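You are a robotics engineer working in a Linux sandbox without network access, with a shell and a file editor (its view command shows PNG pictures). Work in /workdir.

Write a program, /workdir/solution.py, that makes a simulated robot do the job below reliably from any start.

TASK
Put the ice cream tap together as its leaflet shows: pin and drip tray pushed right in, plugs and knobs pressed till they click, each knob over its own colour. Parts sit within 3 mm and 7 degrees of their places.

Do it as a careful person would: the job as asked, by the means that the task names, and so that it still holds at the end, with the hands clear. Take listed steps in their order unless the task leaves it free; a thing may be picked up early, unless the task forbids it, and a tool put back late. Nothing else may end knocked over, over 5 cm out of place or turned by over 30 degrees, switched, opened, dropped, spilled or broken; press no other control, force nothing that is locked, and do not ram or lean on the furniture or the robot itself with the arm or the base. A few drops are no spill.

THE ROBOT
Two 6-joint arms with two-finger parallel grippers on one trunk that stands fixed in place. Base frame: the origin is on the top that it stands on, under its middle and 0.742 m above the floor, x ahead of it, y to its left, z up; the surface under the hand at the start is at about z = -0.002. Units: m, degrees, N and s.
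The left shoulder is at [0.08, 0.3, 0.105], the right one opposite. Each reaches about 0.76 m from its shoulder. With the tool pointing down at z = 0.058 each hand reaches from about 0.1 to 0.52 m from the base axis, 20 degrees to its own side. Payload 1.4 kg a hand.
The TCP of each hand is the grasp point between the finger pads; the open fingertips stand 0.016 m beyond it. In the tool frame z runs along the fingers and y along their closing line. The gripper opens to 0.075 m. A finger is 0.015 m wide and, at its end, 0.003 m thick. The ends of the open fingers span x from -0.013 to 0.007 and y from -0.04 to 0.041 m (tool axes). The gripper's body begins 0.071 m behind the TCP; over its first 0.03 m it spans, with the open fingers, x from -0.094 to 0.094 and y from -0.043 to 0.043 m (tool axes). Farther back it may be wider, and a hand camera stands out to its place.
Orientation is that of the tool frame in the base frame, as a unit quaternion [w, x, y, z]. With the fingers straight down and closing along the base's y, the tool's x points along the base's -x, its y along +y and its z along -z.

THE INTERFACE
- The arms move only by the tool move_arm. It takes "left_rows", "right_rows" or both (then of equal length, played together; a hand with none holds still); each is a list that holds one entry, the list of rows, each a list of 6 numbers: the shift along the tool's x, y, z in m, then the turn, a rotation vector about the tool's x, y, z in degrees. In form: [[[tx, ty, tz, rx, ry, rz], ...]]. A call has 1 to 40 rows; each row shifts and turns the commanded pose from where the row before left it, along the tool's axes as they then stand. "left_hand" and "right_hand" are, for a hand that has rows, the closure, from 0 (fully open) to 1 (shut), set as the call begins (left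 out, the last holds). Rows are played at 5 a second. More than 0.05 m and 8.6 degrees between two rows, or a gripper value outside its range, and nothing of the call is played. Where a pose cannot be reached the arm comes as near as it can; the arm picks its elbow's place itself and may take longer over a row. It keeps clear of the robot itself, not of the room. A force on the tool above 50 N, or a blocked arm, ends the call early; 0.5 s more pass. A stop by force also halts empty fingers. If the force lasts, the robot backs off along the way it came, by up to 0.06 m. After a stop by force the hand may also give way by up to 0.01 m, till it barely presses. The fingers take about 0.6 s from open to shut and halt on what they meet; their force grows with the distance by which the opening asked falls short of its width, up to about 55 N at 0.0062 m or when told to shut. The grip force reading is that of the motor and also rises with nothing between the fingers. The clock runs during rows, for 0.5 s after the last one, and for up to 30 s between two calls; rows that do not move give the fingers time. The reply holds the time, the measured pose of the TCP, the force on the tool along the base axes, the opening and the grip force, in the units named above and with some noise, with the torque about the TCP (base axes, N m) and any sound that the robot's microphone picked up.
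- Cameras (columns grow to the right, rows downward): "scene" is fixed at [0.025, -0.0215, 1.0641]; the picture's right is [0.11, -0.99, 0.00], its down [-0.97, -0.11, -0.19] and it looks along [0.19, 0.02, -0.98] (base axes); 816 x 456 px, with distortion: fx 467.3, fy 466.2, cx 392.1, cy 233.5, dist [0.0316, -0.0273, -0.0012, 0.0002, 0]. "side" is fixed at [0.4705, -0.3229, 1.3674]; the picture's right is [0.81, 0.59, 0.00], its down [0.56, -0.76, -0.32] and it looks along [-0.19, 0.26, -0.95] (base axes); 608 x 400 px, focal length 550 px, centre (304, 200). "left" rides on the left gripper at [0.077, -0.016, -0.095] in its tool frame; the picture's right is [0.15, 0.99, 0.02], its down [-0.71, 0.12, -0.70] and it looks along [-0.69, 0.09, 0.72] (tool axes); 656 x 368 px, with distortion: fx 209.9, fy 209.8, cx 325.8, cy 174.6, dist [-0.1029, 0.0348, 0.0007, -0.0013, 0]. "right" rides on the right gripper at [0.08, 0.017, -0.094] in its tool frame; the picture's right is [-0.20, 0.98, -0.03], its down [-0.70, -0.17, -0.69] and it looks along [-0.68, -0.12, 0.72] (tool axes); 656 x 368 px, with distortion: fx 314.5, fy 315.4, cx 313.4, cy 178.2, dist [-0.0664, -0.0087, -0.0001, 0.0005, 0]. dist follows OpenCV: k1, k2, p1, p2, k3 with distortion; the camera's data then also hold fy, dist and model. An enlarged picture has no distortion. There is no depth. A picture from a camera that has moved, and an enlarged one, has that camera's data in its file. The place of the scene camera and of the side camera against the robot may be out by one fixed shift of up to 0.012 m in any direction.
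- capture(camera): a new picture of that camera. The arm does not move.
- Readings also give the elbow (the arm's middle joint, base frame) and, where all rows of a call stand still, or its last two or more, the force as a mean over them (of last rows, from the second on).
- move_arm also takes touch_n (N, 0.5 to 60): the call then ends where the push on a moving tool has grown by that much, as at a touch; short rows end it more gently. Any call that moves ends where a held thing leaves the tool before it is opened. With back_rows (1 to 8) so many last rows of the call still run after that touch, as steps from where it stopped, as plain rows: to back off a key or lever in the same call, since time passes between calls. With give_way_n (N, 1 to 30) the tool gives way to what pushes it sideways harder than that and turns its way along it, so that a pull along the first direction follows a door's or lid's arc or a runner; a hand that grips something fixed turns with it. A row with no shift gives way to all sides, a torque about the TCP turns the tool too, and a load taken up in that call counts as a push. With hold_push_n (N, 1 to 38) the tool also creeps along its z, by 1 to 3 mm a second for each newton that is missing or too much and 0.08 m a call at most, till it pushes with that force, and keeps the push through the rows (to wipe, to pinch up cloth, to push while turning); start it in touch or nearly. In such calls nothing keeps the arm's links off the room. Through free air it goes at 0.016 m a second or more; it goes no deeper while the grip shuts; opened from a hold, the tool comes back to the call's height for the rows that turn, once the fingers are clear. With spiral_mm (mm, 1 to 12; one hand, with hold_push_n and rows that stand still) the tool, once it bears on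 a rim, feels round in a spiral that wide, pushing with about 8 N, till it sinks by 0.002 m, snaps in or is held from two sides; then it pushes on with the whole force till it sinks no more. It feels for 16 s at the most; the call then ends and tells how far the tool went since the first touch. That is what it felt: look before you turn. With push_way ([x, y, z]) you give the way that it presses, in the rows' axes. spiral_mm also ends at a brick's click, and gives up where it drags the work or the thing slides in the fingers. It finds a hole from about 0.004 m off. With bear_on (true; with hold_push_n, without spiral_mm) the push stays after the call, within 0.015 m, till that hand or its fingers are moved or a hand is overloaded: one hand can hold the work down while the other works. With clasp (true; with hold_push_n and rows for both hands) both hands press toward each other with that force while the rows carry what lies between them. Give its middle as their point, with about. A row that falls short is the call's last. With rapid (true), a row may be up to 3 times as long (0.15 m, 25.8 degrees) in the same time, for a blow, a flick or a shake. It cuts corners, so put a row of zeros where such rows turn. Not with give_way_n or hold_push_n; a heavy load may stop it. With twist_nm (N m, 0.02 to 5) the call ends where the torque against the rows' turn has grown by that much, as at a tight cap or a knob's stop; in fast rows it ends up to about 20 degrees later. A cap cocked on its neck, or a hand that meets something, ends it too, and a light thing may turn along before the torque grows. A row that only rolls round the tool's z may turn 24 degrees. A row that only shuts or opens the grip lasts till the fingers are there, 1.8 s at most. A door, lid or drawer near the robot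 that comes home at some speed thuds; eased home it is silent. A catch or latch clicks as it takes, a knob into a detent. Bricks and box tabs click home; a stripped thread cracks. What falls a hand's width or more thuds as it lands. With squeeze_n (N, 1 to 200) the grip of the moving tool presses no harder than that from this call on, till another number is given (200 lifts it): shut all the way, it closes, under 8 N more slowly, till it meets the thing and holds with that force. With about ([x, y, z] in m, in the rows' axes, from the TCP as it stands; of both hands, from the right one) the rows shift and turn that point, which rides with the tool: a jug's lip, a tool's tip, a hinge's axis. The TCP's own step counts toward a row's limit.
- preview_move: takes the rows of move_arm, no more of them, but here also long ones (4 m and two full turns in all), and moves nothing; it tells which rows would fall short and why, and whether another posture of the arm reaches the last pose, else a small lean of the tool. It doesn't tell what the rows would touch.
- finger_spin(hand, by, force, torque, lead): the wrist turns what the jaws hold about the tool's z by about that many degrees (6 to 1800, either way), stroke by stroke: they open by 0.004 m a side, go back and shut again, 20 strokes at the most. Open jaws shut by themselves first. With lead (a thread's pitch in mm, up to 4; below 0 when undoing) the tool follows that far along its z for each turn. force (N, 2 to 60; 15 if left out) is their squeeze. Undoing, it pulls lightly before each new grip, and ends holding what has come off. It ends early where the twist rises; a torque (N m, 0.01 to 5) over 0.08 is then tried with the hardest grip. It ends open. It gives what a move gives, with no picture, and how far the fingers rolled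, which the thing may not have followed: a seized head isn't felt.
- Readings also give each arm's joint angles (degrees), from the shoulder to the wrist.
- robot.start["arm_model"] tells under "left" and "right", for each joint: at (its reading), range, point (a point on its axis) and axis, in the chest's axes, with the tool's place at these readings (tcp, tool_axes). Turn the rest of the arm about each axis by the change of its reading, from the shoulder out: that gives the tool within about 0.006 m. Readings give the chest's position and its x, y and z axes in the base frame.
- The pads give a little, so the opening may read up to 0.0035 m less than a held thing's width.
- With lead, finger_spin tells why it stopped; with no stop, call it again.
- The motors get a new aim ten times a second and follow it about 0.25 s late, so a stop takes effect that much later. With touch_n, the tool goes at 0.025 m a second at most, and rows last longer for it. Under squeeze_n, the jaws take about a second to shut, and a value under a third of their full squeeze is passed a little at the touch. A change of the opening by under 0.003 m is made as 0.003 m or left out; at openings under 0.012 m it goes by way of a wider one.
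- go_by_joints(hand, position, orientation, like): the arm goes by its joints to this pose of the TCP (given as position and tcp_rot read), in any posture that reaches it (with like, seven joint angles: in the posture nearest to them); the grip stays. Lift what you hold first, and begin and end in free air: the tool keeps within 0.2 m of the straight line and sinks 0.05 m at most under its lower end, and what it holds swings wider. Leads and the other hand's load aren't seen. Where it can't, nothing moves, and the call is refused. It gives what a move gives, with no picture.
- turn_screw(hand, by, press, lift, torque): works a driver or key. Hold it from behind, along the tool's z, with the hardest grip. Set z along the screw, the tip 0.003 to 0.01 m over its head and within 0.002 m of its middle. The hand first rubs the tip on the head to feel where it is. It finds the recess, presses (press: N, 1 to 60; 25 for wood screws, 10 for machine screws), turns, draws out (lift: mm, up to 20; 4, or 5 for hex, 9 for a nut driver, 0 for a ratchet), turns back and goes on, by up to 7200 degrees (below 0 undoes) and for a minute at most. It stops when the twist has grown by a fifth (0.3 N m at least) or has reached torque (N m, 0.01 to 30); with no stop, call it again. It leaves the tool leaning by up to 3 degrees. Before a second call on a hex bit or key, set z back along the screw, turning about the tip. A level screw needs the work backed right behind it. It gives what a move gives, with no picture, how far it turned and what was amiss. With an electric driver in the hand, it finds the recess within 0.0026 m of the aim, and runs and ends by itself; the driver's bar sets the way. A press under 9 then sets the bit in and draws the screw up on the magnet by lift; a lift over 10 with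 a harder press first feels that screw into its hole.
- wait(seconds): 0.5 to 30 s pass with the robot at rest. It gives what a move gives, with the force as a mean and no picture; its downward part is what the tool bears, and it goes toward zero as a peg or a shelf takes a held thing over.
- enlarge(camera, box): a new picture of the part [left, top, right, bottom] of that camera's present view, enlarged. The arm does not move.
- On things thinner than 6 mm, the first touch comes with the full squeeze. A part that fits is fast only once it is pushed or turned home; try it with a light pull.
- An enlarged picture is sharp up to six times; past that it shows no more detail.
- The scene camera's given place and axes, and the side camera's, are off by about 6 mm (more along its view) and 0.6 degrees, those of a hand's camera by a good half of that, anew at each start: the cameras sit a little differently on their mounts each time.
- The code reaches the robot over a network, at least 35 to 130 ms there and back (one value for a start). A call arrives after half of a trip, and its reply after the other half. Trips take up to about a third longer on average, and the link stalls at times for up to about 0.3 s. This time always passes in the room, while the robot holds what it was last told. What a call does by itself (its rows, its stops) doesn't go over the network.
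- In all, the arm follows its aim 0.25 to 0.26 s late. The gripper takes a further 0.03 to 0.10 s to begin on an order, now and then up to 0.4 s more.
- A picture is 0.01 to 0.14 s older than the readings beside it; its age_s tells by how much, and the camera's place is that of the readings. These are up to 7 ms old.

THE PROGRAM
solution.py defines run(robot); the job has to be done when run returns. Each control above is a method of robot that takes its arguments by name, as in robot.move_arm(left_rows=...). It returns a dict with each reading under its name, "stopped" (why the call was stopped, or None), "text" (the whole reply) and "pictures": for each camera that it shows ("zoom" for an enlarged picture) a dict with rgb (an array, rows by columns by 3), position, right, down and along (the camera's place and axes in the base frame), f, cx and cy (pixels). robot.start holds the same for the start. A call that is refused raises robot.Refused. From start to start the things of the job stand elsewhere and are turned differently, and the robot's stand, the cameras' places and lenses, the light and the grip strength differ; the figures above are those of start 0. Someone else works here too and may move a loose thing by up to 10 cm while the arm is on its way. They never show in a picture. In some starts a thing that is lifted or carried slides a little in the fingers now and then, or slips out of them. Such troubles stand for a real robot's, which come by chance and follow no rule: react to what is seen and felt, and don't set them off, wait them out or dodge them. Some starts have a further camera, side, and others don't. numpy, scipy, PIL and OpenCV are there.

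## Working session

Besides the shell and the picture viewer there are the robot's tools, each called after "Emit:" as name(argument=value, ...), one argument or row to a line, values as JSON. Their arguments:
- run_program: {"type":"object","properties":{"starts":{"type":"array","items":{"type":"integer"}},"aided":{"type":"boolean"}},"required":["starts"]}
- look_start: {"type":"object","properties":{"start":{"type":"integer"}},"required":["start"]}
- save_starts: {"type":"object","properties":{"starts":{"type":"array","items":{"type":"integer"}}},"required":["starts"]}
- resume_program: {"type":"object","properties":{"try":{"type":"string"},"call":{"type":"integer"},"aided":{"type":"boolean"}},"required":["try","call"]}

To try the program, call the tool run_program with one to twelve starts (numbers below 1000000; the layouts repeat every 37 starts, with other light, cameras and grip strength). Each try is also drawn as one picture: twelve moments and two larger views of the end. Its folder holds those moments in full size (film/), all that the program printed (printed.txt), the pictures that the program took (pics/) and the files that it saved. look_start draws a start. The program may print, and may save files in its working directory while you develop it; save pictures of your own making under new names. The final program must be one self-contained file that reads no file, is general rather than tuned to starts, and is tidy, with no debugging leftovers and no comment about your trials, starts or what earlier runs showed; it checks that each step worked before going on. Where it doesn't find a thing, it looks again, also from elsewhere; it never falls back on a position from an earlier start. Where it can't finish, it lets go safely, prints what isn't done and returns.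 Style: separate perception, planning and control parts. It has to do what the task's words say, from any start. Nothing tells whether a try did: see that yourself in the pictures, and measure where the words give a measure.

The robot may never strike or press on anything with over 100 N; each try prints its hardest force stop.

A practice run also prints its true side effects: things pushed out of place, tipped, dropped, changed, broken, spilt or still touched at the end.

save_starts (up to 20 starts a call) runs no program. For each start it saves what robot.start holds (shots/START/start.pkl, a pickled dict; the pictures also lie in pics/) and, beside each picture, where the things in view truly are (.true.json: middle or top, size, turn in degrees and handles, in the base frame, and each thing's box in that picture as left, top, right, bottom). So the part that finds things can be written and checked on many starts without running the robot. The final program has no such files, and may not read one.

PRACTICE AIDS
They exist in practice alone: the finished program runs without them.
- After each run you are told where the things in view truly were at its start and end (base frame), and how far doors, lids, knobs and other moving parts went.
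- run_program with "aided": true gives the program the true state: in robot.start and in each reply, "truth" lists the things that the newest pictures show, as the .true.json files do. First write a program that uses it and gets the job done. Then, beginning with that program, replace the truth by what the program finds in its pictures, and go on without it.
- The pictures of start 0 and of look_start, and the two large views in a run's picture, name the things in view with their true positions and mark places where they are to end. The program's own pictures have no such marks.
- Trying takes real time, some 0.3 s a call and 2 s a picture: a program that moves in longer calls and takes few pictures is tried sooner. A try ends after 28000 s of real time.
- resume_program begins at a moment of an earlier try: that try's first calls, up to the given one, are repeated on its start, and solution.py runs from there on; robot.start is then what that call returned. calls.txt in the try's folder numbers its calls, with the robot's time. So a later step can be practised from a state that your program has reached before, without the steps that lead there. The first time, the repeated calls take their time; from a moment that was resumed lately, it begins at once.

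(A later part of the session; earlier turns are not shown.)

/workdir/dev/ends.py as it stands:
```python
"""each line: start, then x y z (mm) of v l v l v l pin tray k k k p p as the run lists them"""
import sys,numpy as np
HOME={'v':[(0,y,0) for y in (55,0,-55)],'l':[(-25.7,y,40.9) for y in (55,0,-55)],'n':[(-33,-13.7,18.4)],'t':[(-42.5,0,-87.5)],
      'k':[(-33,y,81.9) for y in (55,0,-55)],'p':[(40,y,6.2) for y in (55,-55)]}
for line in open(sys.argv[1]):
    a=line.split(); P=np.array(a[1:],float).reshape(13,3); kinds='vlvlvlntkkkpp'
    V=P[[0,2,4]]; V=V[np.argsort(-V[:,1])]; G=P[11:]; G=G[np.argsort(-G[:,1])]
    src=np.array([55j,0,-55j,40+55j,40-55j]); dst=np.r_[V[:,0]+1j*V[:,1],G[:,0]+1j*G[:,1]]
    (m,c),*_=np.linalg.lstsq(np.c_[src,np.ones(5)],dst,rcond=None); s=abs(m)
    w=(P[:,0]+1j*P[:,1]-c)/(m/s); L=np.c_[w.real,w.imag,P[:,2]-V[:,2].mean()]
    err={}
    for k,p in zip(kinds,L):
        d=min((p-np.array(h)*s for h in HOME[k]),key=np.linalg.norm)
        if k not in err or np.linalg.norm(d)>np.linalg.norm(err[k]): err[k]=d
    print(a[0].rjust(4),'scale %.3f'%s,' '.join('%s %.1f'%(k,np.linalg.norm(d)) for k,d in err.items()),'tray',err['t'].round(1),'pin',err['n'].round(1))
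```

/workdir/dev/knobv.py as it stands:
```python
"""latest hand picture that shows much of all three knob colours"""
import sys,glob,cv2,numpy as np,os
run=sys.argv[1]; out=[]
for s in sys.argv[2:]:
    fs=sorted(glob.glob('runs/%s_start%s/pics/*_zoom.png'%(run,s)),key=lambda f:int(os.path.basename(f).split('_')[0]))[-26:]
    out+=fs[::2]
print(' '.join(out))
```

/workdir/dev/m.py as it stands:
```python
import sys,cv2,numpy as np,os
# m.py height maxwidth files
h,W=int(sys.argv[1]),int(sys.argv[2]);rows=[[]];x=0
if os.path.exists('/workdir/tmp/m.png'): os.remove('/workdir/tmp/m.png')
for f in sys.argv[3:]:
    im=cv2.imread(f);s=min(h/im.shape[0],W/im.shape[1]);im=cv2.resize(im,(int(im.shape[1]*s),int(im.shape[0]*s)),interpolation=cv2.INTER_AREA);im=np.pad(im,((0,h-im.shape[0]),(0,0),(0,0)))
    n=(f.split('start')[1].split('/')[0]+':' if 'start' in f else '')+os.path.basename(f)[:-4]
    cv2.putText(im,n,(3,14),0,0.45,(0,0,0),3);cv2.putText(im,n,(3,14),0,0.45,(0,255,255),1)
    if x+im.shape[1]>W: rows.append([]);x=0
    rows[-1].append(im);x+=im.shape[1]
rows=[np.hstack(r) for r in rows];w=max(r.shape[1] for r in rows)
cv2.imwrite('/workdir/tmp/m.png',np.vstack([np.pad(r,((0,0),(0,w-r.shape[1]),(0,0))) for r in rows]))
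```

Emit:
run_program(
  starts=[69,70,71,72,73,141,167,194,195,196,198,201],
)

```text
start 69: the program ran to its end; ended at 1539 s after 993 calls; force stops 0; side effects: none; picture: runs/040_start69/film.png
truly, at the start (base frame, m): draw valve middle [0.244, 0.215, 0.037], turned 45.0 degrees; draw lever middle [0.306, -0.148, 0.027], turned 72.0 degrees; draw valve middle [0.253, 0.097, 0.037], turned 50.0 degrees; draw lever middle [0.14, 0.172, 0.027], turned 141.0 degrees; draw valve middle [0.169, 0.005, 0.037], turned -90.0 degrees; draw lever middle [0.414, -0.181, 0.027], turned 134.0 degrees; pivot pin middle [0.316, -0.23, 0.003], turned 177.0 degrees; drip tray middle [0.134, -0.123, 0.006], turned 107.0 degrees; lever knob middle [0.361, 0.162, 0.013], turned 115.0 degrees; lever knob middle [0.465, 0.182, 0.008], turned 93.0 degrees; lever knob middle [0.414, 0.246, 0.008], turned 23.0 degrees; bleed plug middle [0.416, 0.196, 0.006], turned 163.0 degrees; bleed plug middle [0.268, 0.159, 0.015], turned 83.0 degrees; thumb nut middle [0.237, -0.389, 0.103], turned -99.0 degrees; pump roller middle [0.23, -0.29, 0.009], turned 59.0 degrees; rinse jet middle [0.353, 0.368, 0.006], turned 50.0 degrees
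truly, at the end (base frame, m): draw valve middle [0.366, 0.032, 0.095], turned 18.0 degrees; draw lever middle [0.333, -0.068, 0.133], turned -95.0 degrees; draw valve middle [0.361, -0.019, 0.095], turned 29.0 degrees; draw lever middle [0.343, 0.034, 0.133], turned -95.0 degrees; draw valve middle [0.357, -0.071, 0.095], turned -156.0 degrees; draw lever middle [0.338, -0.017, 0.133], turned -95.0 degrees; pivot pin middle [0.33, -0.03, 0.112], turned -95.0 degrees; drip tray middle [0.323, -0.017, 0.014], turned -95.0 degrees; lever knob middle [0.336, 0.034, 0.172], turned 47.0 degrees; lever knob middle [0.331, -0.017, 0.172], turned 84.0 degrees; lever knob middle [0.326, -0.068, 0.172], turned -159.0 degrees; bleed plug middle [0.404, 0.028, 0.101], turned 86.0 degrees; bleed plug middle [0.394, -0.074, 0.101], turned 28.0 degrees; thumb nut middle [0.237, -0.389, 0.103], turned -99.0 degrees; pump cover middle [0.227, -0.45, 0.076], turned -99.0 degrees; thumb nut middle [0.218, -0.511, 0.103], turned -99.0 degrees
The tap is put together.

start 70: the program ran to its end; ended at 1658 s after 1017 calls; force stops 0; side effects: none; picture: runs/040_start70/film.png
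truly, at the start (base frame, m): draw valve middle [0.146, 0.024, 0.033], turned 119.0 degrees; draw lever middle [0.201, 0.254, 0.022], turned -172.0 degrees; draw valve middle [0.224, 0.066, 0.033], turned -13.0 degrees; draw lever middle [0.484, 0.08, 0.022], turned 160.0 degrees; draw valve middle [0.393, 0.157, 0.033], turned -155.0 degrees; draw lever middle [0.336, -0.168, 0.022], turned 113.0 degrees; pivot pin middle [0.389, -0.202, -0.003], turned -163.0 degrees; drip tray middle [0.179, -0.193, 0.001], turned 78.0 degrees; lever knob middle [0.334, 0.132, 0.003], turned -108.0 degrees; lever knob middle [0.475, 0.237, 0.003], turned 143.0 degrees; lever knob middle [0.313, 0.19, 0.003], turned -109.0 degrees; bleed plug middle [0.296, 0.308, 0.001], turned -178.0 degrees; bleed plug middle [0.378, 0.248, 0.001], turned 47.0 degrees; sump filter middle [0.42, 0.359, 0.019], turned 113.0 degrees; spindle nut middle [0.329, 0.373, 0.001], turned 130.0 degrees; rinse jet middle [0.403, 0.424, 0.0], turned 97.0 degrees
truly, at the end (base frame, m): draw valve middle [0.384, -0.013, 0.095], turned 56.0 degrees; draw lever middle [0.355, 0.04, 0.136], turned -86.0 degrees; draw valve middle [0.388, -0.067, 0.095], turned -81.0 degrees; draw lever middle [0.358, -0.015, 0.136], turned -86.0 degrees; draw valve middle [0.38, 0.042, 0.095], turned -142.0 degrees; draw lever middle [0.363, -0.069, 0.136], turned -86.0 degrees; pivot pin middle [0.352, -0.029, 0.113], turned -86.0 degrees; drip tray middle [0.343, -0.018, 0.009], turned 94.0 degrees; lever knob middle [0.348, 0.04, 0.176], turned 98.0 degrees; lever knob middle [0.351, -0.016, 0.176], turned -158.0 degrees; lever knob middle [0.355, -0.07, 0.176], turned -16.0 degrees; bleed plug middle [0.428, -0.065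, 0.101], turned -107.0 degrees; bleed plug middle [0.42, 0.045, 0.101], turned 80.0 degrees; thumb nut middle [0.265, -0.415, 0.093], turned -88.0 degrees; pump cover middle [0.267, -0.474, 0.067], turned -88.0 degrees; roller retainer middle [0.273, -0.474, 0.068], turned -88.0 degrees
Setback: the cocoa knob is not where it was
The tap is put together.

start 71: the program ran to its end; ended at 1768 s after 1065 calls; force stops 0; side effects: none; picture: runs/040_start71/film.png
truly, at the start (base frame, m): draw valve middle [0.123, -0.093, 0.038], turned 92.0 degrees; draw lever middle [0.256, -0.27, 0.027], turned 44.0 degrees; draw valve middle [0.199, 0.226, 0.038], turned 166.0 degrees; draw lever middle [0.151, 0.036, 0.027], turned 90.0 degrees; draw valve middle [0.254, 0.058, 0.038], turned 20.0 degrees; draw lever middle [0.401, -0.188, 0.027], turned 125.0 degrees; pivot pin middle [0.392, -0.245, 0.001], turned -166.0 degrees; drip tray middle [0.241, -0.074, 0.004], turned -84.0 degrees; lever knob middle [0.176, 0.086, 0.007], turned -25.0 degrees; lever knob middle [0.388, 0.159, 0.007], turned 145.0 degrees; lever knob middle [0.47, 0.131, 0.007], turned -164.0 degrees; bleed plug middle [0.321, 0.142, 0.005], turned 20.0 degrees; bleed plug middle [0.285, 0.228, 0.005], turned 169.0 degrees; sump filter middle [0.443, 0.306, 0.02], turned 116.0 degrees; spindle nut middle [0.368, 0.296, 0.004], turned 134.0 degrees; rinse jet middle [0.375, 0.388, 0.003], turned 69.0 degrees
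truly, at the end (base frame, m): draw valve middle [0.394, -0.087, 0.101], turned 53.0 degrees; draw lever middle [0.366, -0.032, 0.142], turned -89.0 degrees; draw valve middle [0.391, 0.024, 0.101], turned 149.0 degrees; draw lever middle [0.367, -0.089, 0.142], turned -89.0 degrees; draw valve middle [0.392, -0.032, 0.101], turned -49.0 degrees; draw lever middle [0.365, 0.023, 0.142], turned -89.0 degrees; pivot pin middle [0.359, -0.048, 0.119], turned -89.0 degrees; drip tray middle [0.35, -0.032, 0.013], turned -88.0 degrees; lever knob middle [0.358, 0.023, 0.184], turned 107.0 degrees; lever knob middle [0.359, -0.033, 0.184], turned 155.0 degrees; lever knob middle [0.36, -0.089, 0.184], turned -163.0 degrees; bleed plug middle [0.434, -0.086, 0.107], turned -21.0 degrees; bleed plug middle [0.431, 0.025, 0.107], turned 88.0 degrees; thumb nut middle [0.307, -0.417, 0.095], turned -80.0 degrees; pump cover middle [0.317, -0.475, 0.069], turned -80.0 degrees; roller retainer middle [0.322, -0.474, 0.07], turned -80.0 degrees
Setback: the plug is not where it was
Setback: the right arm did not get where it was sent
The tap is put together.

start 72: the program ran to its end; ended at 1528 s after 1002 calls; force stops 0; side effects: none; picture: runs/040_start72/film.png
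truly, at the start (base frame, m): draw valve middle [0.118, 0.15, 0.034], turned -68.0 degrees; draw lever middle [0.153, 0.023, 0.023], turned 174.0 degrees; draw valve middle [0.187, -0.242, 0.034], turned -26.0 degrees; draw lever middle [0.321, -0.206, 0.023], turned -92.0 degrees; draw valve middle [0.202, 0.125, 0.034], turned -1.0 degrees; draw lever middle [0.368, -0.321, 0.023], turned -135.0 degrees; pivot pin middle [0.361, -0.244, -0.002], turned -163.0 degrees; drip tray middle [0.155, -0.113, 0.001], turned -24.0 degrees; lever knob middle [0.338, 0.177, 0.004], turned -29.0 degrees; lever knob middle [0.412, 0.131, 0.004], turned -48.0 degrees; lever knob middle [0.229, 0.019, 0.004], turned 23.0 degrees; bleed plug middle [0.387, 0.272, 0.001], turned -144.0 degrees; bleed plug middle [0.412, 0.204, 0.001], turned 42.0 degrees; sump filter middle [0.364, 0.341, 0.019], turned 97.0 degrees; rinse jet middle [0.384, 0.405, 0.0], turned 109.0 degrees; pump roller middle [0.279, -0.317, 0.003], turned 103.0 degrees
truly, at the end (base frame, m): draw valve middle [0.37, 0.023, 0.096], turned -63.0 degrees; draw lever middle [0.344, 0.02, 0.137], turned -84.0 degrees; draw valve middle [0.381, -0.086, 0.096], turned -13.0 degrees; draw lever middle [0.356, -0.09, 0.137], turned -84.0 degrees; draw valve middle [0.375, -0.032, 0.096], turned -96.0 degrees; draw lever middle [0.35, -0.034, 0.137], turned -84.0 degrees; pivot pin middle [0.344, -0.049, 0.115], turned -84.0 degrees; drip tray middle [0.334, -0.035, 0.009], turned 96.0 degrees; lever knob middle [0.337, 0.019, 0.178], turned 156.0 degrees; lever knob middle [0.343, -0.035, 0.178], turned 167.0 degrees; lever knob middle [0.348, -0.09, 0.178], turned 106.0 degrees; bleed plug middle [0.421, -0.082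, 0.103], turned -107.0 degrees; bleed plug middle [0.41, 0.027, 0.103], turned 86.0 degrees; thumb nut middle [0.271, -0.417, 0.097], turned -90.0 degrees; pump cover middle [0.271, -0.478, 0.07], turned -90.0 degrees; roller retainer middle [0.277, -0.478, 0.071], turned -90.0 degrees
The tap is put together.

start 73: the program ran to its end; ended at 1940 s after 1165 calls; force stops 0; side effects: none; picture: runs/040_start73/film.png
truly, at the start (base frame, m): draw valve middle [0.174, -0.058, 0.042], turned 127.0 degrees; draw lever middle [0.258, -0.445, 0.031], turned -163.0 degrees; draw valve middle [0.481, -0.122, 0.042], turned -116.0 degrees; draw lever middle [0.482, -0.203, 0.031], turned -154.0 degrees; draw valve middle [0.103, -0.01, 0.042], turned 142.0 degrees; draw lever middle [0.165, -0.136, 0.031], turned 89.0 degrees; pivot pin middle [0.362, -0.346, 0.005], turned 176.0 degrees; drip tray middle [0.236, -0.105, 0.009], turned -93.0 degrees; lever knob middle [0.251, 0.092, 0.011], turned 149.0 degrees; lever knob middle [0.36, 0.073, 0.011], turned -108.0 degrees; lever knob middle [0.403, -0.002, 0.011], turned 179.0 degrees; bleed plug middle [0.381, 0.142, 0.009], turned 172.0 degrees; bleed plug middle [0.333, 0.139, 0.009], turned 88.0 degrees; rinse jet middle [0.389, 0.249, 0.008], turned 85.0 degrees; rinse arm middle [0.411, 0.344, 0.009], turned 165.0 degrees; rinse jet middle [0.446, 0.259, 0.008], turned 82.0 degrees
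truly, at the end (base frame, m): draw valve middle [0.376, -0.2, 0.104], turned 64.0 degrees; draw lever middle [0.355, -0.143, 0.146], turned -95.0 degrees; draw valve middle [0.381, -0.144, 0.104], turned -88.0 degrees; draw lever middle [0.35, -0.197, 0.146], turned -95.0 degrees; draw valve middle [0.386, -0.09, 0.104], turned -32.0 degrees; draw lever middle [0.359, -0.087, 0.146], turned -95.0 degrees; pivot pin middle [0.346, -0.156, 0.123], turned -95.0 degrees; drip tray middle [0.339, -0.14, 0.017], turned -95.0 degrees; lever knob middle [0.352, -0.087, 0.187], turned -169.0 degrees; lever knob middle [0.347, -0.142, 0.187], turned 145.0 degrees; lever knob middle [0.343, -0.197, 0.187], turned -91.0 degrees; bleed plug middle [0.416, -0.203, 0.111], turned -72.0 degrees; bleed plug middle [0.426, -0.093, 0.111], turned 92.0 degrees; thumb nut middle [0.225, -0.525, 0.099], turned -80.0 degrees; pump roller middle [0.181, -0.384, 0.01], turned 76.0 degrees; pump cover middle [0.236, -0.583, 0.073], turned -80.0 degrees
Setback: the pin cannot be seated as it is held
Setback: the cocoa knob is not where it was
The tap is put together.

start 141: the program ran to its end; ended at 1585 s after 1017 calls; force stops 0; side effects: none; picture: runs/040_start141/film.png
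truly, at the start (base frame, m): draw valve middle [0.207, 0.041, 0.038], turned -108.0 degrees; draw lever middle [0.103, -0.015, 0.027], turned -132.0 degrees; draw valve middle [0.233, -0.027, 0.038], turned -180.0 degrees; draw lever middle [0.385, -0.198, 0.027], turned 93.0 degrees; draw valve middle [0.13, 0.103, 0.038], turned 66.0 degrees; draw lever middle [0.441, -0.247, 0.027], turned -171.0 degrees; pivot pin middle [0.324, -0.271, 0.001], turned -176.0 degrees; drip tray middle [0.173, -0.113, 0.005], turned 177.0 degrees; lever knob middle [0.515, 0.191, 0.007], turned 98.0 degrees; lever knob middle [0.307, 0.201, 0.007], turned -114.0 degrees; lever knob middle [0.416, 0.079, 0.007], turned -83.0 degrees; bleed plug middle [0.344, 0.124, 0.005], turned -72.0 degrees; bleed plug middle [0.275, 0.145, 0.014], turned 55.0 degrees; sump filter middle [0.438, 0.333, 0.022], turned 73.0 degrees; spindle nut middle [0.329, 0.322, 0.004], turned 68.0 degrees; rinse jet middle [0.388, 0.371, 0.004], turned 118.0 degrees
truly, at the end (base frame, m): draw valve middle [0.368, -0.059, 0.101], turned 145.0 degrees; draw lever middle [0.345, -0.002, 0.142], turned -94.0 degrees; draw valve middle [0.365, -0.114, 0.101], turned 102.0 degrees; draw lever middle [0.342, -0.058, 0.142], turned -94.0 degrees; draw valve middle [0.372, -0.004, 0.101], turned 101.0 degrees; draw lever middle [0.338, -0.113, 0.142], turned -94.0 degrees; pivot pin middle [0.334, -0.071, 0.119], turned -94.0 degrees; drip tray middle [0.326, -0.055, 0.013], turned -94.0 degrees; lever knob middle [0.338, -0.002, 0.184], turned 160.0 degrees; lever knob middle [0.335, -0.057, 0.184], turned 146.0 degrees; lever knob middle [0.331, -0.113, 0.184], turned 170.0 degrees; bleed plug middle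 [0.412, -0.006, 0.107], turned 66.0 degrees; bleed plug middle [0.405, -0.117, 0.107], turned 0.0 degrees; thumb nut middle [0.223, -0.445, 0.094], turned -142.0 degrees; pump cover middle [0.178, -0.481, 0.069], turned -142.0 degrees; roller retainer middle [0.181, -0.485, 0.069], turned -142.0 degrees
The tap is put together.

start 167: the program ran to its end; ended at 1728 s after 1084 calls; force stops 0; side effects: none; picture: runs/040_start167/film.png
truly, at the start (base frame, m): draw valve middle [0.52, -0.233, 0.044], turned -145.0 degrees; draw lever middle [0.248, -0.477, 0.032], turned 83.0 degrees; draw valve middle [0.351, -0.216, 0.044], turned 110.0 degrees; draw lever middle [0.382, -0.179, 0.032], turned 50.0 degrees; draw valve middle [0.41, -0.486, 0.044], turned 77.0 degrees; draw lever middle [0.527, -0.491, 0.032], turned 56.0 degrees; pivot pin middle [0.472, -0.547, 0.006], turned -174.0 degrees; drip tray middle [0.275, -0.338, 0.01], turned -86.0 degrees; lever knob middle [0.397, -0.104, 0.012], turned 12.0 degrees; lever knob middle [0.24, -0.141, 0.012], turned -71.0 degrees; lever knob middle [0.478, -0.156, 0.012], turned -131.0 degrees; bleed plug middle [0.293, -0.096, 0.01], turned -15.0 degrees; bleed plug middle [0.49, -0.106, 0.01], turned 150.0 degrees; glasswasher sump middle [0.318, 0.334, 0.072], turned -91.0 degrees; ice cream tap middle [0.426, -0.346, 0.069], turned -80.0 degrees; leaflet middle [0.567, 0.354, 0.132], turned -82.0 degrees
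truly, at the end (base frame, m): draw valve middle [0.432, -0.288, 0.107], turned -157.0 degrees; draw lever middle [0.415, -0.347, 0.149], turned -80.0 degrees; draw valve middle [0.45, -0.398, 0.107], turned 157.0 degrees; draw lever middle [0.425, -0.403, 0.149], turned -80.0 degrees; draw valve middle [0.442, -0.343, 0.107], turned 32.0 degrees; draw lever middle [0.406, -0.292, 0.149], turned -81.0 degrees; pivot pin middle [0.41, -0.363, 0.126], turned -80.0 degrees; drip tray middle [0.399, -0.352, 0.018], turned -80.0 degrees; lever knob middle [0.398, -0.293, 0.191], turned -113.0 degrees; lever knob middle [0.408, -0.349, 0.191], turned -156.0 degrees; lever knob middle [0.417, -0.404, 0.191], turned -141.0 degrees; bleed plug middle [0.472, -0.281, 0.114], turned 115.0 degrees; bleed plug middle [0.491, -0.392, 0.114], turned 130.0 degrees; glasswasher sump middle [0.318, 0.334, 0.072], turned -91.0 degrees; ice cream tap middle [0.426, -0.346, 0.069], turned -80.0 degrees; leaflet middle [0.567, 0.354, 0.132], turned -82.0 degrees
Setback: the vanilla knob is not where it was
The tap is put together.

start 194: the program ran to its end; ended at 1749 s after 1080 calls; force stops 0; side effects: none; picture: runs/040_start194/film.png
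truly, at the start (base frame, m): draw valve middle [0.193, 0.127, 0.039], turned -1.0 degrees; draw lever middle [0.26, -0.187, 0.028], turned 61.0 degrees; draw valve middle [0.477, 0.285, 0.039], turned -156.0 degrees; draw lever middle [0.516, -0.073, 0.028], turned -33.0 degrees; draw valve middle [0.295, 0.226, 0.039], turned 172.0 degrees; draw lever middle [0.259, 0.027, 0.028], turned 64.0 degrees; pivot pin middle [0.396, -0.213, 0.003], turned -178.0 degrees; drip tray middle [0.139, -0.038, 0.006], turned 71.0 degrees; lever knob middle [0.252, 0.191, 0.009], turned -40.0 degrees; lever knob middle [0.266, 0.102, 0.013], turned 125.0 degrees; lever knob middle [0.389, 0.202, 0.009], turned 47.0 degrees; bleed plug middle [0.231, 0.294, 0.007], turned 102.0 degrees; bleed plug middle [0.378, 0.154, 0.007], turned 165.0 degrees; thumb nut middle [0.317, -0.366, 0.097], turned -86.0 degrees; sump filter middle [0.4, 0.384, 0.026], turned 91.0 degrees; pump roller middle [0.344, -0.423, 0.053], turned 94.0 degrees
truly, at the end (base frame, m): draw valve middle [0.404, -0.051, 0.102], turned -101.0 degrees; draw lever middle [0.376, 0.003, 0.143], turned -88.0 degrees; draw valve middle [0.402, 0.004, 0.102], turned -142.0 degrees; draw lever middle [0.374, 0.058, 0.143], turned -87.0 degrees; draw valve middle [0.4, 0.06, 0.102], turned -177.0 degrees; draw lever middle [0.378, -0.051, 0.143], turned -87.0 degrees; pivot pin middle [0.369, -0.011, 0.12], turned -87.0 degrees; drip tray middle [0.36, 0.003, 0.014], turned 92.0 degrees; lever knob middle [0.367, 0.058, 0.184], turned 167.0 degrees; lever knob middle [0.369, 0.003, 0.184], turned 116.0 degrees; lever knob middle [0.371, -0.052, 0.184], turned 168.0 degrees; bleed plug middle [0.44, 0.061, 0.108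], turned 89.0 degrees; bleed plug middle [0.444, -0.049, 0.108], turned -60.0 degrees; thumb nut middle [0.317, -0.366, 0.097], turned -86.0 degrees; thumb nut middle [0.326, -0.483, 0.097], turned -86.0 degrees; pump cover middle [0.321, -0.425, 0.071], turned -86.0 degrees
Setback: the plug is not seen in the fingers
The tap is put together.

start 195: the program ran to its end; ended at 1837 s after 1139 calls; force stops 0; side effects: none; picture: runs/040_start195/film.png
truly, at the start (base frame, m): draw valve middle [0.351, 0.116, 0.035], turned -70.0 degrees; draw lever middle [0.479, 0.104, 0.024], turned -74.0 degrees; draw valve middle [0.151, -0.128, 0.035], turned 50.0 degrees; draw lever middle [0.485, -0.118, 0.024], turned 79.0 degrees; draw valve middle [0.619, 0.206, 0.035], turned 1.0 degrees; draw lever middle [0.196, -0.183, 0.024], turned 85.0 degrees; pivot pin middle [0.326, -0.288, -0.003], turned -169.0 degrees; drip tray middle [0.233, -0.064, 0.001], turned -93.0 degrees; lever knob middle [0.162, 0.005, 0.003], turned -166.0 degrees; lever knob middle [0.481, 0.031, 0.003], turned -50.0 degrees; lever knob middle [0.482, 0.172, 0.003], turned 86.0 degrees; bleed plug middle [0.27, 0.115, 0.001], turned 172.0 degrees; bleed plug middle [0.392, 0.175, 0.001], turned 153.0 degrees; sump filter middle [0.441, 0.26, 0.017], turned 121.0 degrees; rinse jet middle [0.413, 0.33, 0.0], turned 51.0 degrees; spindle nut middle [0.349, 0.307, 0.0], turned 101.0 degrees
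truly, at the end (base frame, m): draw valve middle [0.384, -0.086, 0.1], turned -124.0 degrees; draw lever middle [0.362, -0.027, 0.143], turned -95.0 degrees; draw valve middle [0.379, -0.143, 0.1], turned 15.0 degrees; draw lever middle [0.356, -0.084, 0.143], turned -95.0 degrees; draw valve middle [0.388, -0.029, 0.1], turned -5.0 degrees; draw lever middle [0.351, -0.141, 0.143], turned -95.0 degrees; pivot pin middle [0.348, -0.099, 0.119], turned -95.0 degrees; drip tray middle [0.34, -0.084, 0.009], turned -95.0 degrees; lever knob middle [0.354, -0.026, 0.186], turned -105.0 degrees; lever knob middle [0.349, -0.083, 0.186], turned -180.0 degrees; lever knob middle [0.344, -0.141, 0.186], turned 161.0 degrees; bleed plug middle [0.43, -0.033, 0.107], turned 84.0 degrees; bleed plug middle [0.42, -0.147, 0.107], turned -104.0 degrees; thumb nut middle [0.123, -0.44, 0.095], turned -50.0 degrees; thumb nut middle [0.202, -0.533, 0.095], turned -50.0 degrees; pump cover middle [0.162, -0.486, 0.068], turned -50.0 degrees
Setback: the right arm was stopped: stopped in row 3 (right hand): the held thing left the tool; the commanded pose is now the measured one
Setback: the vanilla knob is not where it was
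The tap is put together.

start 196: the program ran to its end; ended at 1412 s after 953 calls; force stops 0; side effects: none; picture: runs/040_start196/film.png
truly, at the start (base frame, m): draw valve middle [0.446, 0.146, 0.035], turned -4.0 degrees; draw lever middle [0.471, -0.184, 0.025], turned 84.0 degrees; draw valve middle [0.308, 0.084, 0.035], turned -51.0 degrees; draw lever middle [0.382, 0.203, 0.025], turned 104.0 degrees; draw valve middle [0.405, -0.187, 0.035], turned -138.0 degrees; draw lever middle [0.266, -0.264, 0.025], turned 132.0 degrees; pivot pin middle [0.418, -0.242, 0.001], turned -170.0 degrees; drip tray middle [0.175, -0.005, 0.004], turned -49.0 degrees; lever knob middle [0.342, 0.15, 0.006], turned -64.0 degrees; lever knob middle [0.401, 0.13, 0.006], turned -93.0 degrees; lever knob middle [0.288, 0.155, 0.006], turned 125.0 degrees; bleed plug middle [0.21, 0.255, 0.004], turned 159.0 degrees; bleed plug middle [0.426, 0.268, 0.004], turned -36.0 degrees; spindle nut middle [0.334, 0.319, 0.004], turned 145.0 degrees; sump filter middle [0.411, 0.384, 0.024], turned 133.0 degrees; pump roller middle [0.292, -0.305, 0.005], turned 51.0 degrees
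truly, at the end (base frame, m): draw valve middle [0.387, 0.027, 0.095], turned 50.0 degrees; draw lever middle [0.374, -0.03, 0.134], turned -77.0 degrees; draw valve middle [0.41, -0.076, 0.095], turned -28.0 degrees; draw lever middle [0.362, 0.02, 0.134], turned -77.0 degrees; draw valve middle [0.398, -0.025, 0.095], turned -174.0 degrees; draw lever middle [0.386, -0.082, 0.134], turned -77.0 degrees; pivot pin middle [0.37, -0.045, 0.112], turned -77.0 degrees; drip tray middle [0.359, -0.035, 0.011], turned -77.0 degrees; lever knob middle [0.356, 0.019, 0.173], turned 135.0 degrees; lever knob middle [0.367, -0.031, 0.173], turned 114.0 degrees; lever knob middle [0.379, -0.084, 0.173], turned -168.0 degrees; bleed plug middle [0.424, 0.035, 0.101], turned 74.0 degrees; bleed plug middle [0.447, -0.068, 0.101], turned 40.0 degrees; thumb nut middle [0.279, -0.446, 0.094], turned -17.0 degrees; pump cover middle [0.334, -0.464, 0.068], turned -17.0 degrees; roller retainer middle [0.336, -0.458, 0.069], turned -18.0 degrees
The tap is put together.

start 198: the program ran to its end; ended at 1829 s after 1138 calls; force stops 0; side effects: none; picture: runs/040_start198/film.png
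truly, at the start (base frame, m): draw valve middle [0.113, -0.023, 0.037], turned 126.0 degrees; draw lever middle [0.101, -0.15, 0.026], turned 137.0 degrees; draw valve middle [0.17, 0.061, 0.037], turned -103.0 degrees; draw lever middle [0.465, 0.069, 0.026], turned 65.0 degrees; draw valve middle [0.231, -0.219, 0.037], turned -70.0 degrees; draw lever middle [0.539, 0.118, 0.026], turned 36.0 degrees; pivot pin middle [0.313, -0.302, 0.001], turned 173.0 degrees; drip tray middle [0.224, -0.061, 0.004], turned -96.0 degrees; lever knob middle [0.483, 0.108, 0.007], turned 178.0 degrees; lever knob middle [0.251, 0.116, 0.007], turned 121.0 degrees; lever knob middle [0.371, 0.107, 0.007], turned 90.0 degrees; bleed plug middle [0.292, 0.195, 0.005], turned -89.0 degrees; bleed plug middle [0.37, 0.21, 0.005], turned -136.0 degrees; spindle nut middle [0.356, 0.3, 0.005], turned 92.0 degrees; rinse jet middle [0.398, 0.335, 0.004], turned 103.0 degrees; rinse jet middle [0.444, 0.276, 0.004], turned 126.0 degrees
truly, at the end (base frame, m): draw valve middle [0.366, -0.152, 0.098], turned -22.0 degrees; draw lever middle [0.347, -0.096, 0.138], turned -97.0 degrees; draw valve middle [0.372, -0.099, 0.098], turned 180.0 degrees; draw lever middle [0.353, -0.041, 0.138], turned -97.0 degrees; draw valve middle [0.379, -0.045, 0.098], turned -58.0 degrees; draw lever middle [0.34, -0.15, 0.138], turned -97.0 degrees; pivot pin middle [0.338, -0.108, 0.116], turned -97.0 degrees; drip tray middle [0.331, -0.095, 0.012], turned -97.0 degrees; lever knob middle [0.346, -0.041, 0.179], turned 71.0 degrees; lever knob middle [0.34, -0.095, 0.179], turned -173.0 degrees; lever knob middle [0.333, -0.149, 0.179], turned 168.0 degrees; bleed plug middle [0.404, -0.157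, 0.104], turned -119.0 degrees; bleed plug middle [0.418, -0.05, 0.104], turned 14.0 degrees; thumb nut middle [0.217, -0.44, 0.096], turned -122.0 degrees; pump cover middle [0.186, -0.49, 0.07], turned -122.0 degrees; roller retainer middle [0.191, -0.493, 0.071], turned -122.0 degrees
Setback: the plug is not where it was
Setback: the cocoa knob is not seen in the fingers
The tap is put together.

start 201: the program ran to its end; ended at 1427 s after 926 calls; force stops 0; side effects: none; picture: runs/040_start201/film.png
truly, at the start (base frame, m): draw valve middle [0.266, -0.206, 0.034], turned -91.0 degrees; draw lever middle [0.16, 0.126, 0.023], turned 91.0 degrees; draw valve middle [0.229, 0.081, 0.034], turned 169.0 degrees; draw lever middle [0.382, 0.096, 0.023], turned 27.0 degrees; draw valve middle [0.28, 0.213, 0.034], turned 106.0 degrees; draw lever middle [0.159, -0.229, 0.023], turned 134.0 degrees; pivot pin middle [0.299, -0.25, 0.0], turned 169.0 degrees; drip tray middle [0.151, -0.099, 0.003], turned -114.0 degrees; lever knob middle [0.294, 0.161, 0.005], turned -104.0 degrees; lever knob middle [0.246, 0.152, 0.009], turned 94.0 degrees; lever knob middle [0.379, 0.161, 0.005], turned -179.0 degrees; bleed plug middle [0.355, 0.255, 0.003], turned -95.0 degrees; bleed plug middle [0.419, 0.258, 0.003], turned -21.0 degrees; spindle nut middle [0.353, 0.342, 0.003], turned 74.0 degrees; sump filter middle [0.476, 0.355, 0.022], turned 96.0 degrees; rinse jet middle [0.391, 0.415, 0.003], turned 40.0 degrees
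truly, at the end (base frame, m): draw valve middle [0.345, -0.096, 0.091], turned -98.0 degrees; draw lever middle [0.328, -0.042, 0.129], turned -98.0 degrees; draw valve middle [0.352, -0.045, 0.091], turned 88.0 degrees; draw lever middle [0.335, 0.009, 0.129], turned -97.0 degrees; draw valve middle [0.359, 0.006, 0.091], turned 170.0 degrees; draw lever middle [0.321, -0.092, 0.129], turned -98.0 degrees; pivot pin middle [0.319, -0.054, 0.108], turned -98.0 degrees; drip tray middle [0.313, -0.04, 0.01], turned -98.0 degrees; lever knob middle [0.329, 0.01, 0.168], turned 156.0 degrees; lever knob middle [0.321, -0.041, 0.168], turned 104.0 degrees; lever knob middle [0.314, -0.091, 0.168], turned -174.0 degrees; bleed plug middle [0.381, -0.101, 0.097], turned -68.0 degrees; bleed plug middle [0.395, 0.001, 0.097], turned 63.0 degrees; thumb nut middle [0.192, -0.393, 0.095], turned -89.0 degrees; pump cover middle [0.193, -0.452, 0.069], turned -89.0 degrees; thumb nut middle [0.193, -0.511, 0.095], turned -89.0 degrees
The tap is put together.
```

```bash
cd /workdir && cmp solution.py runs/040_start69/solution.py && cmp solution.py tmp/final_040.py && echo same-file && cat > tmp/e040.txt <<'E'
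69 366 32 95 333 -68 133 361 -19 95 343 34 133 357 -71 95 338 -17 133 330 -30 112 323 -17 14 336 34 172 331 -17 172 326 -68 172 404 28 101 394 -74 101
70 384 -13 95 355 40 136 388 -67 95 358 -15 136 380 42 95 363 -69 136 352 -29 113 343 -18 9 348 40 176 351 -16 176 355 -70 176 428 -65 101 420 45 101
71 394 -87 101 366 -32 142 391 24 101 367 -89 142 392 -32 101 365 23 142 359 -48 119 350 -32 13 358 23 184 359 -33 184 360 -89 184 434 -86 107 431 25 107
72 370 23 96 344 20 137 381 -86 96 356 -90 137 375 -32 96 350 -34 137 344 -49 115 334 -35 9 337 19 178 343 -35 178 348 -90 178 421 -82 103 410 27 103
73 376 -200 104 355 -143 146 381 -144 104 350 -197 146 386 -90 104 359 -87 146 346 -156 123 339 -140 17 352 -87 187 347 -142 187 343 -197 187 416 -203 111 426 -93 111
141 368 -59 101 345 -2 142 365 -114 101 342 -58 142 372 -4 101 338 -113 142 334 -71 119 326 -55 13 338 -2 184 335 -57 184 331 -113 184 412 -6 107 405 -117 107
167 432 -288 107 415 -347 149 450 -398 107 425 -403 149 442 -343 107 406 -292 149 410 -363 126 399 -352 18 398 -293 191 408 -349 191 417 -404 191 472 -281 114 491 -392 114
194 404 -51 102 376 3 143 402 4 102 374 58 143 400 60 102 378 -51 143 369 -11 120 360 3 14 367 58 184 369 3 184 371 -52 184 440 61 108 444 -49 108
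195 384 -86 100 362 -27 143 379 -143 100 356 -84 143 388 -29 100 351 -141 143 348 -99 119 340 -84 9 354 -26 186 349 -83 186 344 -141 186 430 -33 107 420 -147 107
196 387 27 95 374 -30 134 410 -76 95 362 20 134 398 -25 95 386 -82 134 370 -45 112 359 -35 11 356 19 173 367 -31 173 379 -84 173 424 35 101 447 -68 101
198 366 -152 98 347 -96 138 372 -99 98 353 -41 138 379 -45 98 340 -150 138 338 -108 116 331 -95 12 346 -41 179 340 -95 179 333 -149 179 404 -157 104 418 -50 104
201 345 -96 91 328 -42 129 352 -45 91 335 9 129 359 6 91 321 -92 129 319 -54 108 313 -40 10 329 10 168 321 -41 168 314 -91 168 381 -101 97 395 1 97
E
python3 dev/ends.py tmp/e040.txt; python3 dev/m.py 400 1950 $(for s in 69 70 71 72 73 141 167 194 195 196 198 201; do ls runs/040_start$s/film/11_*.png; done)
```

```text
same-file
  69 scale 0.937 v 0.6 l 0.8 n 0.9 t 2.0 k 1.0 p 0.6 tray [ 1.3 -1.2  1. ] pin [ 0.6 -0.6 -0.2]
  70 scale 0.999 v 0.5 l 0.7 n 0.5 t 2.9 k 1.2 p 0.4 tray [ 1.1 -2.3  1.4] pin [-0.2 -0.2 -0.4]
  71 scale 1.009 v 0.4 l 1.5 n 1.8 t 1.0 k 1.2 p 0.3 tray [0.6 0.8 0.3] pin [-0.4 -1.6 -0.6]
  72 scale 0.998 v 0.6 l 1.3 n 0.8 t 1.2 k 0.8 p 0.9 tray [0.8 0.8 0.3] pin [-0.2 -0.5  0.6]
  73 scale 1.004 v 0.6 l 1.6 n 1.2 t 1.2 k 1.3 p 0.8 tray [0.4 0.8 0.9] pin [-0.7 -0.8  0.5]
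 141 scale 1.006 v 0.3 l 1.1 n 0.7 t 1.3 k 1.2 p 0.4 tray [0.3 1.3 0.1] pin [-0.3 -0.4 -0.5]
 167 scale 1.018 v 0.7 l 0.7 n 0.8 t 1.8 k 1.2 p 0.8 tray [ 0.1 -1.8  0.1] pin [-0.6 -0.5  0.3]
 194 scale 1.005 v 0.4 l 0.8 n 0.7 t 0.8 k 0.5 p 0.4 tray [ 0.7  0.1 -0.1] pin [-0.3 -0.4 -0.5]
 195 scale 1.040 v 0.5 l 1.2 n 1.6 t 1.6 k 1.3 p 0.7 tray [ 0.5 -1.5 -0. ] pin [-0.1 -1.5 -0.1]
 196 scale 0.958 v 0.4 l 1.6 n 0.9 t 1.5 k 1.1 p 0.2 tray [ 0.2 -1.5 -0.1] pin [-0.3 -0.5 -0.6]
 198 scale 0.980 v 0.5 l 1.4 n 0.5 t 1.6 k 1.3 p 0.4 tray [ 0.3 -1.5 -0.3] pin [-0.5 -0.1 -0. ]
 201 scale 0.932 v 0.4 l 0.5 n 0.7 t 0.9 k 1.1 p 0.6 tray [ 0.7 -0.3  0.6] pin [-0.3 -0.6 -0.2]
```

View /workdir/tmp/m.png

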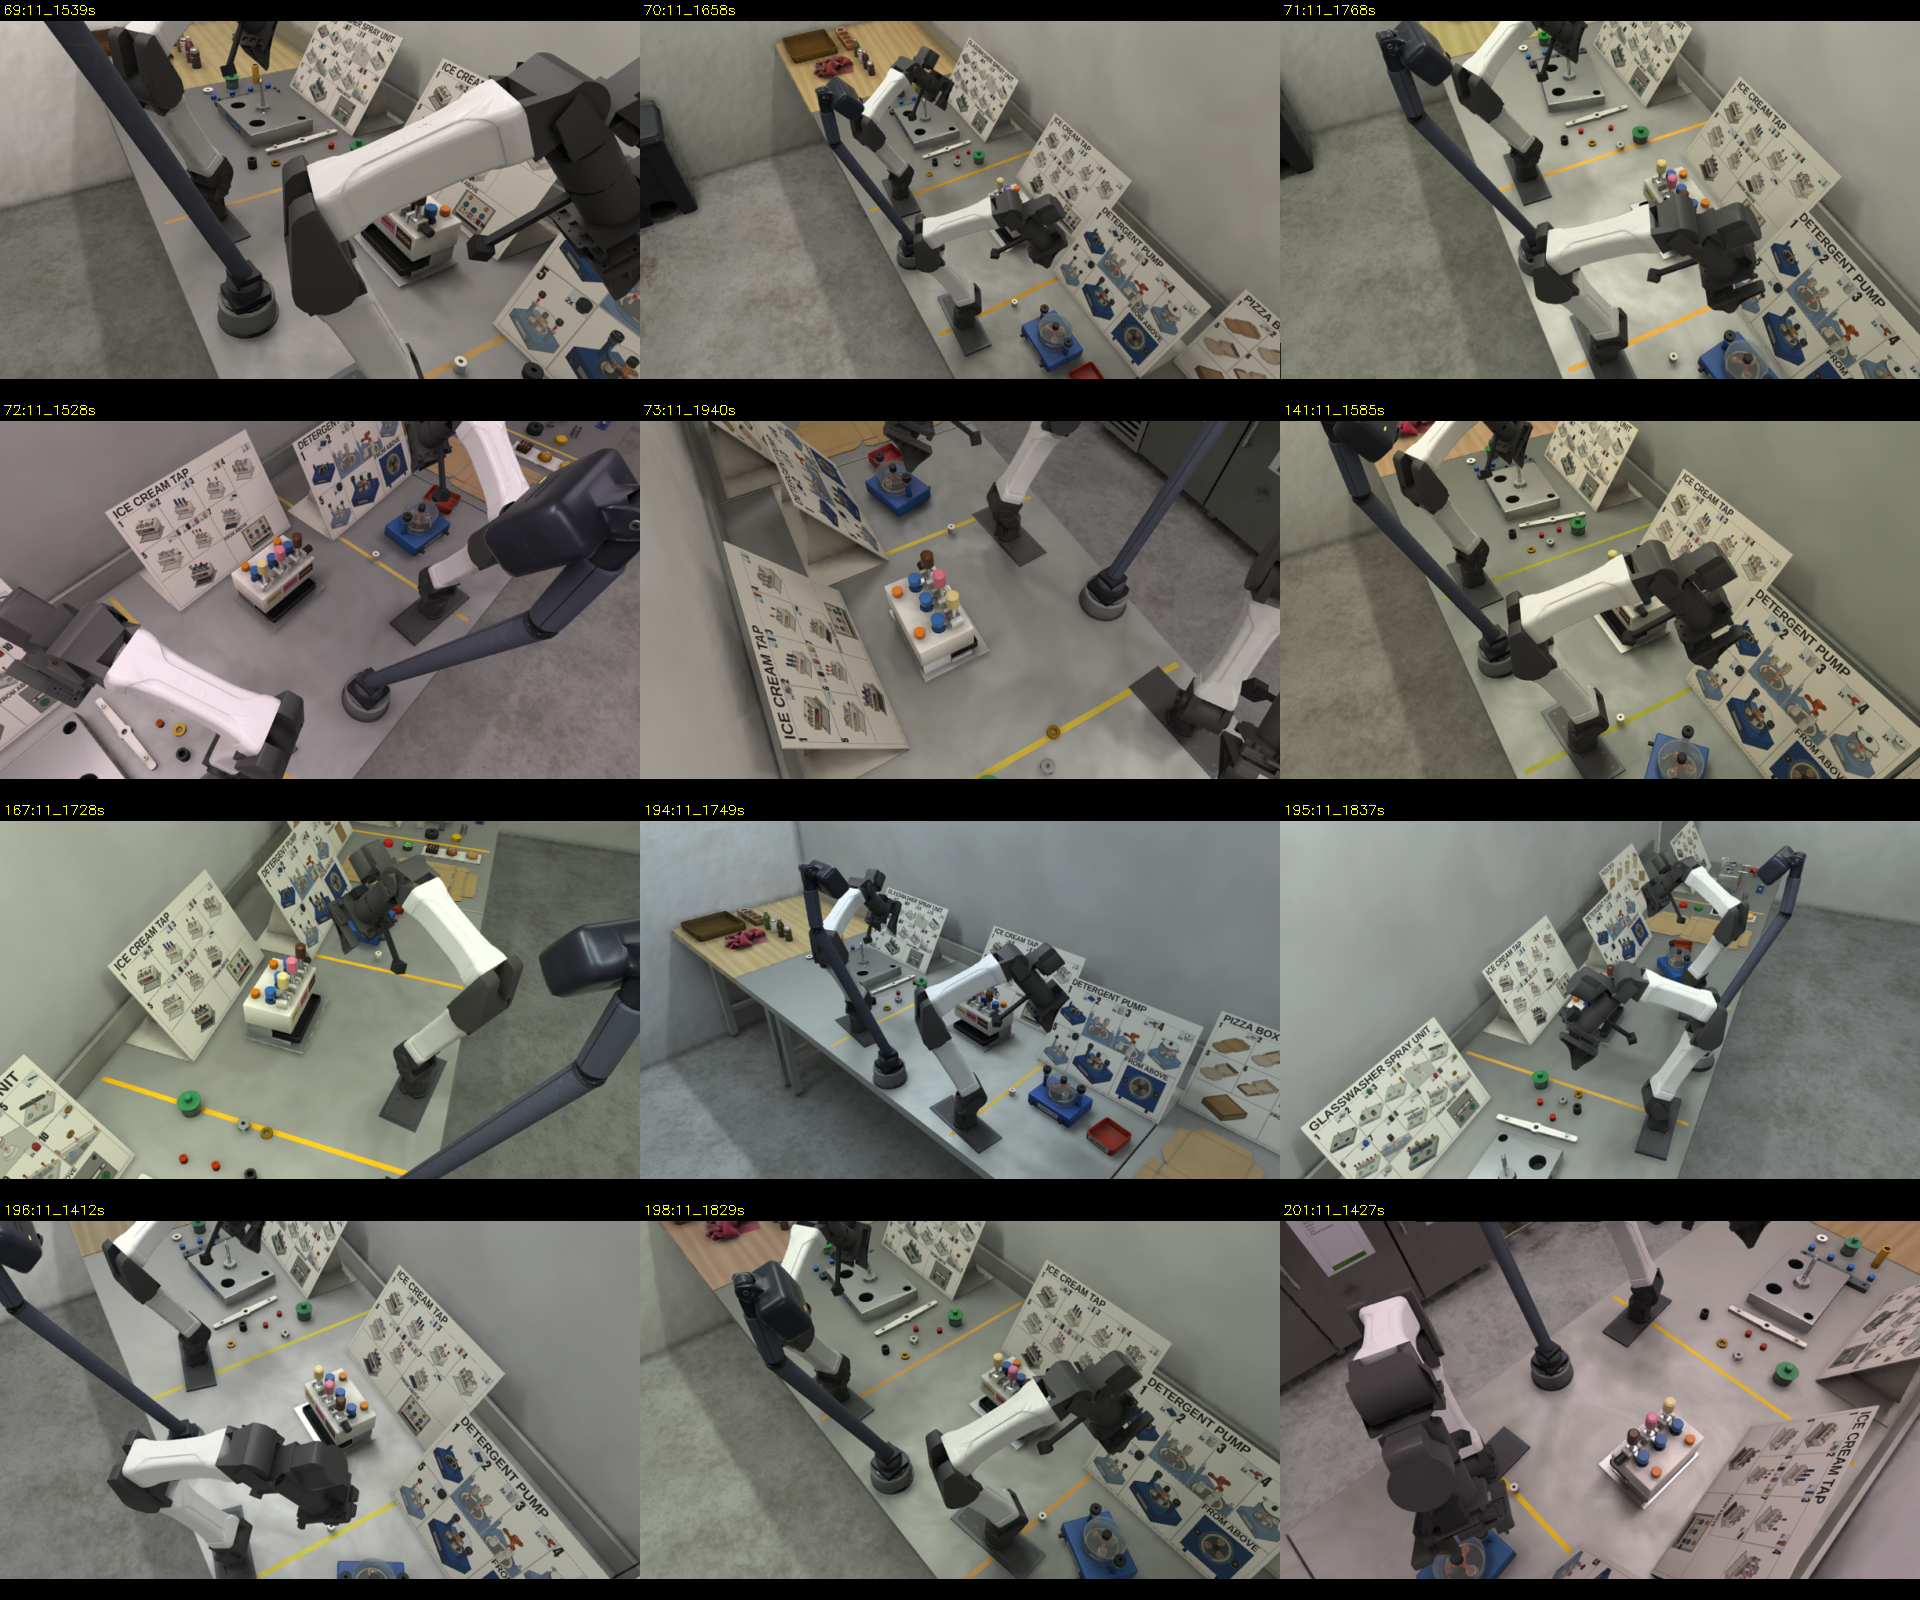

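```bash
cd /workdir && cmp solution.py tmp/final_040.py && cmp solution.py runs/040_*/solution.py 2>&1 | head; ls -d runs/040_* | head -20; python3 -m py_compile solution.py && echo compiled; wc -l solution.py; grep -nE "open\(|imwrite|\.save\(|np\.load|pickle|truth" solution.py | head; python3 dev/m.py 150 1900 $(python3 dev/knobv.py 040 69 70 141 194 195); ls -la tmp/m.png; python3 dev/ends.py tmp/e040.txt
```

```text
cmp: invalid --ignore-initial value ‘runs/040_start167/solution.py’
cmp: Try 'cmp --help' for more information.
runs/040_start141
runs/040_start167
runs/040_start194
runs/040_start195
runs/040_start196
runs/040_start198
runs/040_start201
runs/040_start69
runs/040_start70
runs/040_start71
runs/040_start72
runs/040_start73
compiled
2935 solution.py
-rw-r--r-- 1 agent agent 3809383 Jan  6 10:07 tmp/m.png
  69 scale 0.937 v 0.6 l 0.8 n 0.9 t 2.0 k 1.0 p 0.6 tray [ 1.3 -1.2  1. ] pin [ 0.6 -0.6 -0.2]
  70 scale 0.999 v 0.5 l 0.7 n 0.5 t 2.9 k 1.2 p 0.4 tray [ 1.1 -2.3  1.4] pin [-0.2 -0.2 -0.4]
  71 scale 1.009 v 0.4 l 1.5 n 1.8 t 1.0 k 1.2 p 0.3 tray [0.6 0.8 0.3] pin [-0.4 -1.6 -0.6]
  72 scale 0.998 v 0.6 l 1.3 n 0.8 t 1.2 k 0.8 p 0.9 tray [0.8 0.8 0.3] pin [-0.2 -0.5  0.6]
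  73 scale 1.004 v 0.6 l 1.6 n 1.2 t 1.2 k 1.3 p 0.8 tray [0.4 0.8 0.9] pin [-0.7 -0.8  0.5]
 141 scale 1.006 v 0.3 l 1.1 n 0.7 t 1.3 k 1.2 p 0.4 tray [0.3 1.3 0.1] pin [-0.3 -0.4 -0.5]
 167 scale 1.018 v 0.7 l 0.7 n 0.8 t 1.8 k 1.2 p 0.8 tray [ 0.1 -1.8  0.1] pin [-0.6 -0.5  0.3]
 194 scale 1.005 v 0.4 l 0.8 n 0.7 t 0.8 k 0.5 p 0.4 tray [ 0.7  0.1 -0.1] pin [-0.3 -0.4 -0.5]
 195 scale 1.040 v 0.5 l 1.2 n 1.6 t 1.6 k 1.3 p 0.7 tray [ 0.5 -1.5 -0. ] pin [-0.1 -1.5 -0.1]
 196 scale 0.958 v 0.4 l 1.6 n 0.9 t 1.5 k 1.1 p 0.2 tray [ 0.2 -1.5 -0.1] pin [-0.3 -0.5 -0.6]
 198 scale 0.980 v 0.5 l 1.4 n 0.5 t 1.6 k 1.3 p 0.4 tray [ 0.3 -1.5 -0.3] pin [-0.5 -0.1 -0. ]
 201 scale 0.932 v 0.4 l 0.5 n 0.7 t 0.9 k 1.1 p 0.6 tray [ 0.7 -0.3  0.6] pin [-0.3 -0.6 -0.2]
```

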